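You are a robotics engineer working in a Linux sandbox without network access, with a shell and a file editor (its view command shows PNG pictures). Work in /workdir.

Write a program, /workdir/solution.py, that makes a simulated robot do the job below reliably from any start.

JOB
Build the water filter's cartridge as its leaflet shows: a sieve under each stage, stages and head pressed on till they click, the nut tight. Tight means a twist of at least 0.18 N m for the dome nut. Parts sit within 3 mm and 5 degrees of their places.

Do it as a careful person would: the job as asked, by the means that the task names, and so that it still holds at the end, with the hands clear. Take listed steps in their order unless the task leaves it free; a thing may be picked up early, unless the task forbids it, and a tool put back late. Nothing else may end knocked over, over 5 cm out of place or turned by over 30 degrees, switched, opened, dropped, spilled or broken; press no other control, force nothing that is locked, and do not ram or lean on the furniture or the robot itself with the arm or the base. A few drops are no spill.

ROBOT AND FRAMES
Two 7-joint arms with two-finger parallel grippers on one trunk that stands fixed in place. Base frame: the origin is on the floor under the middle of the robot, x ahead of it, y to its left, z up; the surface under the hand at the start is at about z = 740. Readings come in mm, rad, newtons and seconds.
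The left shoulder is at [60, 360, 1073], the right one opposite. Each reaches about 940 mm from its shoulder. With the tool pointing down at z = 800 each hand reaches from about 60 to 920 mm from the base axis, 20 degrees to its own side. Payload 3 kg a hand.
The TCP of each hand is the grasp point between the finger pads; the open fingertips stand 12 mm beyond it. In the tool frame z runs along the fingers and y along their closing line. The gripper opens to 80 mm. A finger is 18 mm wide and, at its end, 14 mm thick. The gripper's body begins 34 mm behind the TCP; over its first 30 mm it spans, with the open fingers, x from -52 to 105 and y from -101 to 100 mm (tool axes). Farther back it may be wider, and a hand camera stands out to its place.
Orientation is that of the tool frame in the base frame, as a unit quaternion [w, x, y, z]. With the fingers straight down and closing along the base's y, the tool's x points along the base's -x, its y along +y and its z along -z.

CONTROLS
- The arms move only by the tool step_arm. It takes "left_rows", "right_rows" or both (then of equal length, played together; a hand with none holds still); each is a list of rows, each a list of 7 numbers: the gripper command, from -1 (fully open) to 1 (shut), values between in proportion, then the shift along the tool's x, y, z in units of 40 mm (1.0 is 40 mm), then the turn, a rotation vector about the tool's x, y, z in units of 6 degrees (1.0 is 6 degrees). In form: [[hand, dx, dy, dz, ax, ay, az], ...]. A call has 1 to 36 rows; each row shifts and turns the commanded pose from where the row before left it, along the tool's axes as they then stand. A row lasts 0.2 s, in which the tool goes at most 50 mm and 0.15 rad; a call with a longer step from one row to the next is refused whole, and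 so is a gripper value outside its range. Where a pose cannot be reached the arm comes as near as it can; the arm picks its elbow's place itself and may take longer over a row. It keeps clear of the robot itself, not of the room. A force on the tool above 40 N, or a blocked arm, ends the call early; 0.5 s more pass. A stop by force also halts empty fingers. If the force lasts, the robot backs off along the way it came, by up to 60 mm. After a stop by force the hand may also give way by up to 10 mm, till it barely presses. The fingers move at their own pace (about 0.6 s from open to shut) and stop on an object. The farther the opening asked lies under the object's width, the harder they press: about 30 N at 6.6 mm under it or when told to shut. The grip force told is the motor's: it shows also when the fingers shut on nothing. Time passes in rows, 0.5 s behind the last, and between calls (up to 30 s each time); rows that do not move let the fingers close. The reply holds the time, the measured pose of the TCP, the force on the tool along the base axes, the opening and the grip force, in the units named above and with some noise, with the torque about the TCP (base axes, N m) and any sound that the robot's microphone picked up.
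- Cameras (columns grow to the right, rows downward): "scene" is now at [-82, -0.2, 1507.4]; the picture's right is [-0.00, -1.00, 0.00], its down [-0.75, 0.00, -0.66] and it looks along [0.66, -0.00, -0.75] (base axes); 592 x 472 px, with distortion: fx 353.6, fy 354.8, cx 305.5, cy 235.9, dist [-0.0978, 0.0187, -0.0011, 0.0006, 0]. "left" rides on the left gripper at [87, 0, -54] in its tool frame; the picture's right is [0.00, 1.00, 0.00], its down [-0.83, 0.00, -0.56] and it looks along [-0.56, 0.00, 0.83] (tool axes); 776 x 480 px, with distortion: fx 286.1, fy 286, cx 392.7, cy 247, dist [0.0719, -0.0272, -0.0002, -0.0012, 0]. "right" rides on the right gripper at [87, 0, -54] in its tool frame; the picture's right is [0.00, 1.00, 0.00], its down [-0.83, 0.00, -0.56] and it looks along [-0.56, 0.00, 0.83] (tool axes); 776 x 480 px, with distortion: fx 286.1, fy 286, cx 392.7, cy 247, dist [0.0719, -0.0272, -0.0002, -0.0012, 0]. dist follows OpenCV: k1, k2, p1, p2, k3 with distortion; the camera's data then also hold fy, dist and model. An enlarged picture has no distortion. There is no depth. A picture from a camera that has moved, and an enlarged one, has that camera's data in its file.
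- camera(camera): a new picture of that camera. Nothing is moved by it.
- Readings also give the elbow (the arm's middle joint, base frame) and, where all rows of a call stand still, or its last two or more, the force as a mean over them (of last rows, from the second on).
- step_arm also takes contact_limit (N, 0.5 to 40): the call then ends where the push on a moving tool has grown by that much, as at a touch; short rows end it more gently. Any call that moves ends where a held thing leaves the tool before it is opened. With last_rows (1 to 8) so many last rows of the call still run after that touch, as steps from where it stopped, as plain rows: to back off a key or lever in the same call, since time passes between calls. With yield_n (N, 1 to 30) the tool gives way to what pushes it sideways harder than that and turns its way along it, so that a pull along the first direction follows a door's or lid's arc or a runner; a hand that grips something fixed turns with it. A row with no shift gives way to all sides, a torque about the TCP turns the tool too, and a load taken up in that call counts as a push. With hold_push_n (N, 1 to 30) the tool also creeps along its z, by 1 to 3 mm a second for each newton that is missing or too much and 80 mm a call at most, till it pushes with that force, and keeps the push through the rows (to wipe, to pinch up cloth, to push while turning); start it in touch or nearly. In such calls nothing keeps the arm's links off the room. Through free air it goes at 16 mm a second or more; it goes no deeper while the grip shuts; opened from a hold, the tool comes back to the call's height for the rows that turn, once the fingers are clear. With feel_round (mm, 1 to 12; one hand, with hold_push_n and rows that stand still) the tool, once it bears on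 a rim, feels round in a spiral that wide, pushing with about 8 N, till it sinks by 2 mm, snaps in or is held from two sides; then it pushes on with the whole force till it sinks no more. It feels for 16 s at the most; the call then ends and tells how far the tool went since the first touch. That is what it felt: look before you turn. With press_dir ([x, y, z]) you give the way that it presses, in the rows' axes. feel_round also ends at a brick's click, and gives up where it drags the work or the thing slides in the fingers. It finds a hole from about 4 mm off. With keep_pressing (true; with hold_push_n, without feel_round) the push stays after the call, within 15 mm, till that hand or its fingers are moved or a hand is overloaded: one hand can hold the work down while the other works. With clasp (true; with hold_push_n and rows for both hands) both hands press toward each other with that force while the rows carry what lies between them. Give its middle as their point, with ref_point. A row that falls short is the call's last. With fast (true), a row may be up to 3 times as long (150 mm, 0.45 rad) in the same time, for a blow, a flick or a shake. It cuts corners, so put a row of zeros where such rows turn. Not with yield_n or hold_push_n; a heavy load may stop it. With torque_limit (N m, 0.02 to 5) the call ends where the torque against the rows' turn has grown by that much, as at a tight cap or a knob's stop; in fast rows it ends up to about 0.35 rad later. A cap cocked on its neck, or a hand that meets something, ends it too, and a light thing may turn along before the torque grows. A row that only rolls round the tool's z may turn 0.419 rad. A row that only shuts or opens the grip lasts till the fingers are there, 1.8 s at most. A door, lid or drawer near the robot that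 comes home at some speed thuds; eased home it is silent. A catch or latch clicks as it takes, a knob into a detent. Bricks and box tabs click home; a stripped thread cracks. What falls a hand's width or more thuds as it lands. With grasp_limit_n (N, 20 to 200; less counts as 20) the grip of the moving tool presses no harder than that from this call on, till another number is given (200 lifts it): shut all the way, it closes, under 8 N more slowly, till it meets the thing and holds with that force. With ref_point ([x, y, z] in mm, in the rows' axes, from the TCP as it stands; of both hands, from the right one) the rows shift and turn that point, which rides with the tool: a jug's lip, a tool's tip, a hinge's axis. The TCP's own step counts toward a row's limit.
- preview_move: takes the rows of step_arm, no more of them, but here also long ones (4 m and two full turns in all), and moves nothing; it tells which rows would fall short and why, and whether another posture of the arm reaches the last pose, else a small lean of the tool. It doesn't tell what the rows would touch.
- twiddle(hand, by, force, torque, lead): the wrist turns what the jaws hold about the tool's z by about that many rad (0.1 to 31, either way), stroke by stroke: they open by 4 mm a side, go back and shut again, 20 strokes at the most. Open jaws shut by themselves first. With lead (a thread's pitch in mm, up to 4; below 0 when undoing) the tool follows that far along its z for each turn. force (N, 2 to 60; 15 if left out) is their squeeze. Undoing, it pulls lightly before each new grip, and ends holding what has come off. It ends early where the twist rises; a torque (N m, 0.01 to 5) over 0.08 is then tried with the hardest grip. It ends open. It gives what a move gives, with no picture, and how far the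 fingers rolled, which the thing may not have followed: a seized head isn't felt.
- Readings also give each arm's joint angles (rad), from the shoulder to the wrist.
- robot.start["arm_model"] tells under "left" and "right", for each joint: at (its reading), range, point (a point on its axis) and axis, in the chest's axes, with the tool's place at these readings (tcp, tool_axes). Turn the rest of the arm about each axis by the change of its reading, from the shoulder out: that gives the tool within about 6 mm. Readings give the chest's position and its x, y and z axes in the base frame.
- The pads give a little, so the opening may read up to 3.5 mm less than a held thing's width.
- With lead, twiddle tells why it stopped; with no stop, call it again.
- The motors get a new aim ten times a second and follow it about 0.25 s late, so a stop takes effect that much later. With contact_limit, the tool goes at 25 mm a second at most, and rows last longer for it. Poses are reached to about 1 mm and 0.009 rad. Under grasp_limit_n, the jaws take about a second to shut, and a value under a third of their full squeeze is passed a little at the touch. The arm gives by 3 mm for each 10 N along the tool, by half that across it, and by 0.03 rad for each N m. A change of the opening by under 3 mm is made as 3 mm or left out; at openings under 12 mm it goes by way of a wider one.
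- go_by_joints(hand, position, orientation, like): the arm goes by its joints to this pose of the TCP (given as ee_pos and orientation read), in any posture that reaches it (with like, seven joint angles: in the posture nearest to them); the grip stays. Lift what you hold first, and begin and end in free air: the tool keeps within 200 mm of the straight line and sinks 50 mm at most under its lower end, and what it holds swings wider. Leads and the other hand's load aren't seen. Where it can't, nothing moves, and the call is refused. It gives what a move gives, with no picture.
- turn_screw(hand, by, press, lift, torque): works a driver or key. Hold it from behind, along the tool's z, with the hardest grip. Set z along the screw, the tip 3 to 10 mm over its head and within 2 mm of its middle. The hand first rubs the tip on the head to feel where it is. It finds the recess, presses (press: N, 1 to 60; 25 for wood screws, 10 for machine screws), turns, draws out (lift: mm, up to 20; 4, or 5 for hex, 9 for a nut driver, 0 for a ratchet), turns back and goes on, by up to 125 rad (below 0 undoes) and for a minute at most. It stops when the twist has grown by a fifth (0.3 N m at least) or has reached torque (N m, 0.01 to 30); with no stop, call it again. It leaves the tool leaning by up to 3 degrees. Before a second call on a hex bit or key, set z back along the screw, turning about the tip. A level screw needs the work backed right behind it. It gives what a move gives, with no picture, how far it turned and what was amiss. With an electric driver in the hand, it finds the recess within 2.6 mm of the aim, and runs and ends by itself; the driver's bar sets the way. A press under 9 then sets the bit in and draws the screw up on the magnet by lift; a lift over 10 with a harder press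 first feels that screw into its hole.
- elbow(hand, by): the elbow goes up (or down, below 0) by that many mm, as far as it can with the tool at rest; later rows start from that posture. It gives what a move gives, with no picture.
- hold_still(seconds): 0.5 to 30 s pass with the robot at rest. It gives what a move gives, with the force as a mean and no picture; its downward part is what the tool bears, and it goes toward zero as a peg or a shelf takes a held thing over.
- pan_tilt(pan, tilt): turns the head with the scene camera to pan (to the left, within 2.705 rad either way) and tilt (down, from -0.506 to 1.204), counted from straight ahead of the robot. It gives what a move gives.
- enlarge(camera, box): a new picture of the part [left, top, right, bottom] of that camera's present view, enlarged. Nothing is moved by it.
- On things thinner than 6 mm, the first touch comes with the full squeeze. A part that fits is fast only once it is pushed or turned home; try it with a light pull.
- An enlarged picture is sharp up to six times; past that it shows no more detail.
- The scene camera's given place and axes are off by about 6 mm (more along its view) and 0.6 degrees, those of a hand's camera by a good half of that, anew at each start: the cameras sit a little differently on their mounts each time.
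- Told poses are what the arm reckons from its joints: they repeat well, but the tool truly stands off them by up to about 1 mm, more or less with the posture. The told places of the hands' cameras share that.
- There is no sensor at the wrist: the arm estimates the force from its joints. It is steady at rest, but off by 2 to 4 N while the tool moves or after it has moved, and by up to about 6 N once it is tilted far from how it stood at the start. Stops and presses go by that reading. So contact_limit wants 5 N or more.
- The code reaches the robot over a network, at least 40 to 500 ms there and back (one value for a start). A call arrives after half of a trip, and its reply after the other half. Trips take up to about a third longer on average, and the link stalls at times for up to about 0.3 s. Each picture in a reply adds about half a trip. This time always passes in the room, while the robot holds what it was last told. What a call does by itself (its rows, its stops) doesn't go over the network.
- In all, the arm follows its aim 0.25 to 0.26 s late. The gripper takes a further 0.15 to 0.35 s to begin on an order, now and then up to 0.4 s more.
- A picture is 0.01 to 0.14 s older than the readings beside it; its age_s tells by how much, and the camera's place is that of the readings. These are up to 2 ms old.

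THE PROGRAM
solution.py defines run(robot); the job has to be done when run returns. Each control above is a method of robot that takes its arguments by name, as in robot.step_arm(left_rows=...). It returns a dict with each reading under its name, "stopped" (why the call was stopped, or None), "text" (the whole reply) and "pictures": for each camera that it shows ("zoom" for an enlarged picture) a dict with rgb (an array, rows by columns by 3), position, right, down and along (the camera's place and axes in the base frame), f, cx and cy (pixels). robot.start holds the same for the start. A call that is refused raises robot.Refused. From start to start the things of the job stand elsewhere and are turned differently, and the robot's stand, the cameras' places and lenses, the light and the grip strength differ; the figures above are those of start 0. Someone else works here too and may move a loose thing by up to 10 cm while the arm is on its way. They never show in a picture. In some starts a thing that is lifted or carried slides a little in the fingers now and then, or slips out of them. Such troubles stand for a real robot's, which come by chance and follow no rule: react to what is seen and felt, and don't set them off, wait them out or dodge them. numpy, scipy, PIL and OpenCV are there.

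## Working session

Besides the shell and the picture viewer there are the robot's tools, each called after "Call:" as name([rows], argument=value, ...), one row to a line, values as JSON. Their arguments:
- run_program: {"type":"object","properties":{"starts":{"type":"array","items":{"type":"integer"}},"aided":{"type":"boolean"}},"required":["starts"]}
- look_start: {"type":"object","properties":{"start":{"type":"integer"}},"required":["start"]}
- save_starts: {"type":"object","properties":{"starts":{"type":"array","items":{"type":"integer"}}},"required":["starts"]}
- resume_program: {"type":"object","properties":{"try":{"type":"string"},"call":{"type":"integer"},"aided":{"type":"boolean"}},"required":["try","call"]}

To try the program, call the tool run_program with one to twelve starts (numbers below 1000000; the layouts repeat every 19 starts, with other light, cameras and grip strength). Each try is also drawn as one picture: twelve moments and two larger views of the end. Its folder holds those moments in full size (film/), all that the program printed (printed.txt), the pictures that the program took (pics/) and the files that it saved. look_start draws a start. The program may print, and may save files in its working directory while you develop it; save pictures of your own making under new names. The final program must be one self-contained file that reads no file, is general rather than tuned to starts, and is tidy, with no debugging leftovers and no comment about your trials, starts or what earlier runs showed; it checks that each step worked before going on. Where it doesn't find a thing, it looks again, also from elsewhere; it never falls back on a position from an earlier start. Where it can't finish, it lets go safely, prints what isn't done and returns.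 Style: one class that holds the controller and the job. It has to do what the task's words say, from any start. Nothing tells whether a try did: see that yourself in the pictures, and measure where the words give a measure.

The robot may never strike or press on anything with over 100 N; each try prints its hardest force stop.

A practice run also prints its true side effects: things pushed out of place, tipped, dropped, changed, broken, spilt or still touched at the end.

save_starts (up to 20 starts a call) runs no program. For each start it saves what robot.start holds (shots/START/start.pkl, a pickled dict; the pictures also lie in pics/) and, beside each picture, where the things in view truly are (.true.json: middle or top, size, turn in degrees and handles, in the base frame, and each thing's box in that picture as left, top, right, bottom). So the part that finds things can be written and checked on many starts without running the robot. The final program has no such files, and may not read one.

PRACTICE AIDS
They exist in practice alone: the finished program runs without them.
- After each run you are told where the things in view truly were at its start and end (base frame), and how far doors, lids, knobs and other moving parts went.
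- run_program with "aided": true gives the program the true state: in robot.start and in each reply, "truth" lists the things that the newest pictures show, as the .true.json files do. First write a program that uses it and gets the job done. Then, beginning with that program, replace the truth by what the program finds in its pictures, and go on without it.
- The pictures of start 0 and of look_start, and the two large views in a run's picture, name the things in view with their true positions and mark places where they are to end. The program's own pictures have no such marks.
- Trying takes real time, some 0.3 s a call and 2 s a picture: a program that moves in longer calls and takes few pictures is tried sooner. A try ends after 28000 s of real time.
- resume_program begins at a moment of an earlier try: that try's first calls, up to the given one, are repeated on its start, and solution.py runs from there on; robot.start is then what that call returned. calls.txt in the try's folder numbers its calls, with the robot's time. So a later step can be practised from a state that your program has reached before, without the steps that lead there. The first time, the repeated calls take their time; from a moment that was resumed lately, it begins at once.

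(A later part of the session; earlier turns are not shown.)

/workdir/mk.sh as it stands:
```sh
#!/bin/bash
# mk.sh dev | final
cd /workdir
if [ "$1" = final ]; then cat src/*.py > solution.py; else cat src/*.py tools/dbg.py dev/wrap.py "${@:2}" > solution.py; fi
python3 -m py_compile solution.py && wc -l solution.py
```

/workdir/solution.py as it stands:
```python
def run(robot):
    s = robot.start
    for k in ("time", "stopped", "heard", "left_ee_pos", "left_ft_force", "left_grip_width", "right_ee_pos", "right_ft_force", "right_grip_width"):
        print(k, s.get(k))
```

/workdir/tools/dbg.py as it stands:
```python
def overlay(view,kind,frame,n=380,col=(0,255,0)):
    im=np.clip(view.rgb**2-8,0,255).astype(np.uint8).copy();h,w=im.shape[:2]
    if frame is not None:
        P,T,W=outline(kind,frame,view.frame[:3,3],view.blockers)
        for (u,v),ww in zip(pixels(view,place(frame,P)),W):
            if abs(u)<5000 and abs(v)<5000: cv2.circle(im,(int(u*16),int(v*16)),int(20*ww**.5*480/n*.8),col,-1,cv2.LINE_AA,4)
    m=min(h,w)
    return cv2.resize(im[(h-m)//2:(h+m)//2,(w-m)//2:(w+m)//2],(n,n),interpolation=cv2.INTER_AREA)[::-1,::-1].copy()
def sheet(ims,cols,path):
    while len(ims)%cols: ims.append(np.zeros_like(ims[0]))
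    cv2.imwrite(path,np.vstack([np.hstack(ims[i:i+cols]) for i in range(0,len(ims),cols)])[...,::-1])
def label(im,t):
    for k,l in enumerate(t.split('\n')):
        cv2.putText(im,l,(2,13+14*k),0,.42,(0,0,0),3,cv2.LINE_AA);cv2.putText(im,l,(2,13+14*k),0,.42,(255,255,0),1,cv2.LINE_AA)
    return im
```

Call:
resume_program(try="048_start62006", call=393)

```text
start 62006: the program ran to its end; ended at 693 s after 0 calls; force stops 1, the hardest at 40 N; side effects: fc stage3 is still touched; fc head is still touched; fc nut is still touched; picture: runs/056_start62006/film.png
truly, at the start (base frame, mm): sieve disc middle [416.0, -8.0, 747.0], turned 26.0 degrees; sieve disc middle [726.0, 70.0, 758.0], turned 23.0 degrees; sieve disc middle [592.0, 37.0, 758.0], turned -68.0 degrees; sieve disc middle [714.0, 187.0, 758.0], turned 21.0 degrees; rubber seal middle [598.0, -260.0, 762.0], turned -95.0 degrees; ceramic dome middle [564.0, -356.0, 774.0], turned 148.0 degrees; clay bead stage middle [766.0, -510.0, 763.0], turned -24.0 degrees; sand stage middle [812.0, -137.0, 775.0], turned 131.0 degrees; zeolite stage middle [783.0, -260.0, 775.0], turned 126.0 degrees; carbon stage middle [760.0, -24.0, 775.0], turned 65.0 degrees; cartridge head middle [683.0, -257.0, 793.0], turned -95.0 degrees; dome nut middle [767.0, -345.0, 762.0], turned 110.0 degrees; mineral stone cage middle [694.0, -133.0, 784.0], turned -95.0 degrees; filter parts board middle [694.0, -133.0, 750.0], turned -95.0 degrees; syrup stand leaflet middle [986.0, 68.0, 873.0], turned -95.0 degrees; filter cartridge leaflet middle [947.0, -380.0, 873.0], turned -95.0 degrees
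truly, at the end (base frame, mm): ceramic dome middle [700.0, -131.0, 999.0], turned 167.0 degrees; clay bead stage middle [698.0, -131.0, 829.0], turned 11.0 degrees; sand stage middle [698.0, -131.0, 864.0], turned -59.0 degrees; zeolite stage middle [698.0, -131.0, 899.0], turned 117.0 degrees; carbon stage middle [699.0, -131.0, 934.0], turned 69.0 degrees; cartridge head middle [699.0, -131.0, 988.0], turned -117.0 degrees; dome nut middle [699.0, -131.0, 1041.0], turned -73.0 degrees; mineral stone cage middle [698.0, -131.0, 785.0], turned -95.0 degrees; filter parts board middle [694.0, -132.0, 750.0], turned -95.0 degrees; syrup stand leaflet middle [986.0, 68.0, 873.0], turned -95.0 degrees; filter cartridge leaflet middle [947.0, -380.0, 873.0], turned -95.0 degrees
time 693.3
stopped stopped in row 2 (left hand): the force on the tool passed its limit at 40 N (the readings are from after the stop); the commanded pose is now the measured one
heard None
left_ee_pos [699.0, -132.2, 964.6]
left_ft_force [-2.8, -0.2, -2.0]
left_grip_width 56.4
right_ee_pos [698.9, -129.3, 1045.0]
right_ft_force [0.3, 0.6, -0.2]
right_grip_width 18.6
```

```bash
cd /workdir && ./mk.sh final && md5sum solution.py dev/final_v11.py runs/048_start62006/solution.py && grep -n -E "open\(|pickle|imwrite|imread|truth" solution.py; grep -c "^class " solution.py
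```

```text
1778 solution.py
23c4ecbd2999572865106cd0480aa155  solution.py
23c4ecbd2999572865106cd0480aa155  dev/final_v11.py
23c4ecbd2999572865106cd0480aa155  runs/048_start62006/solution.py
1
```

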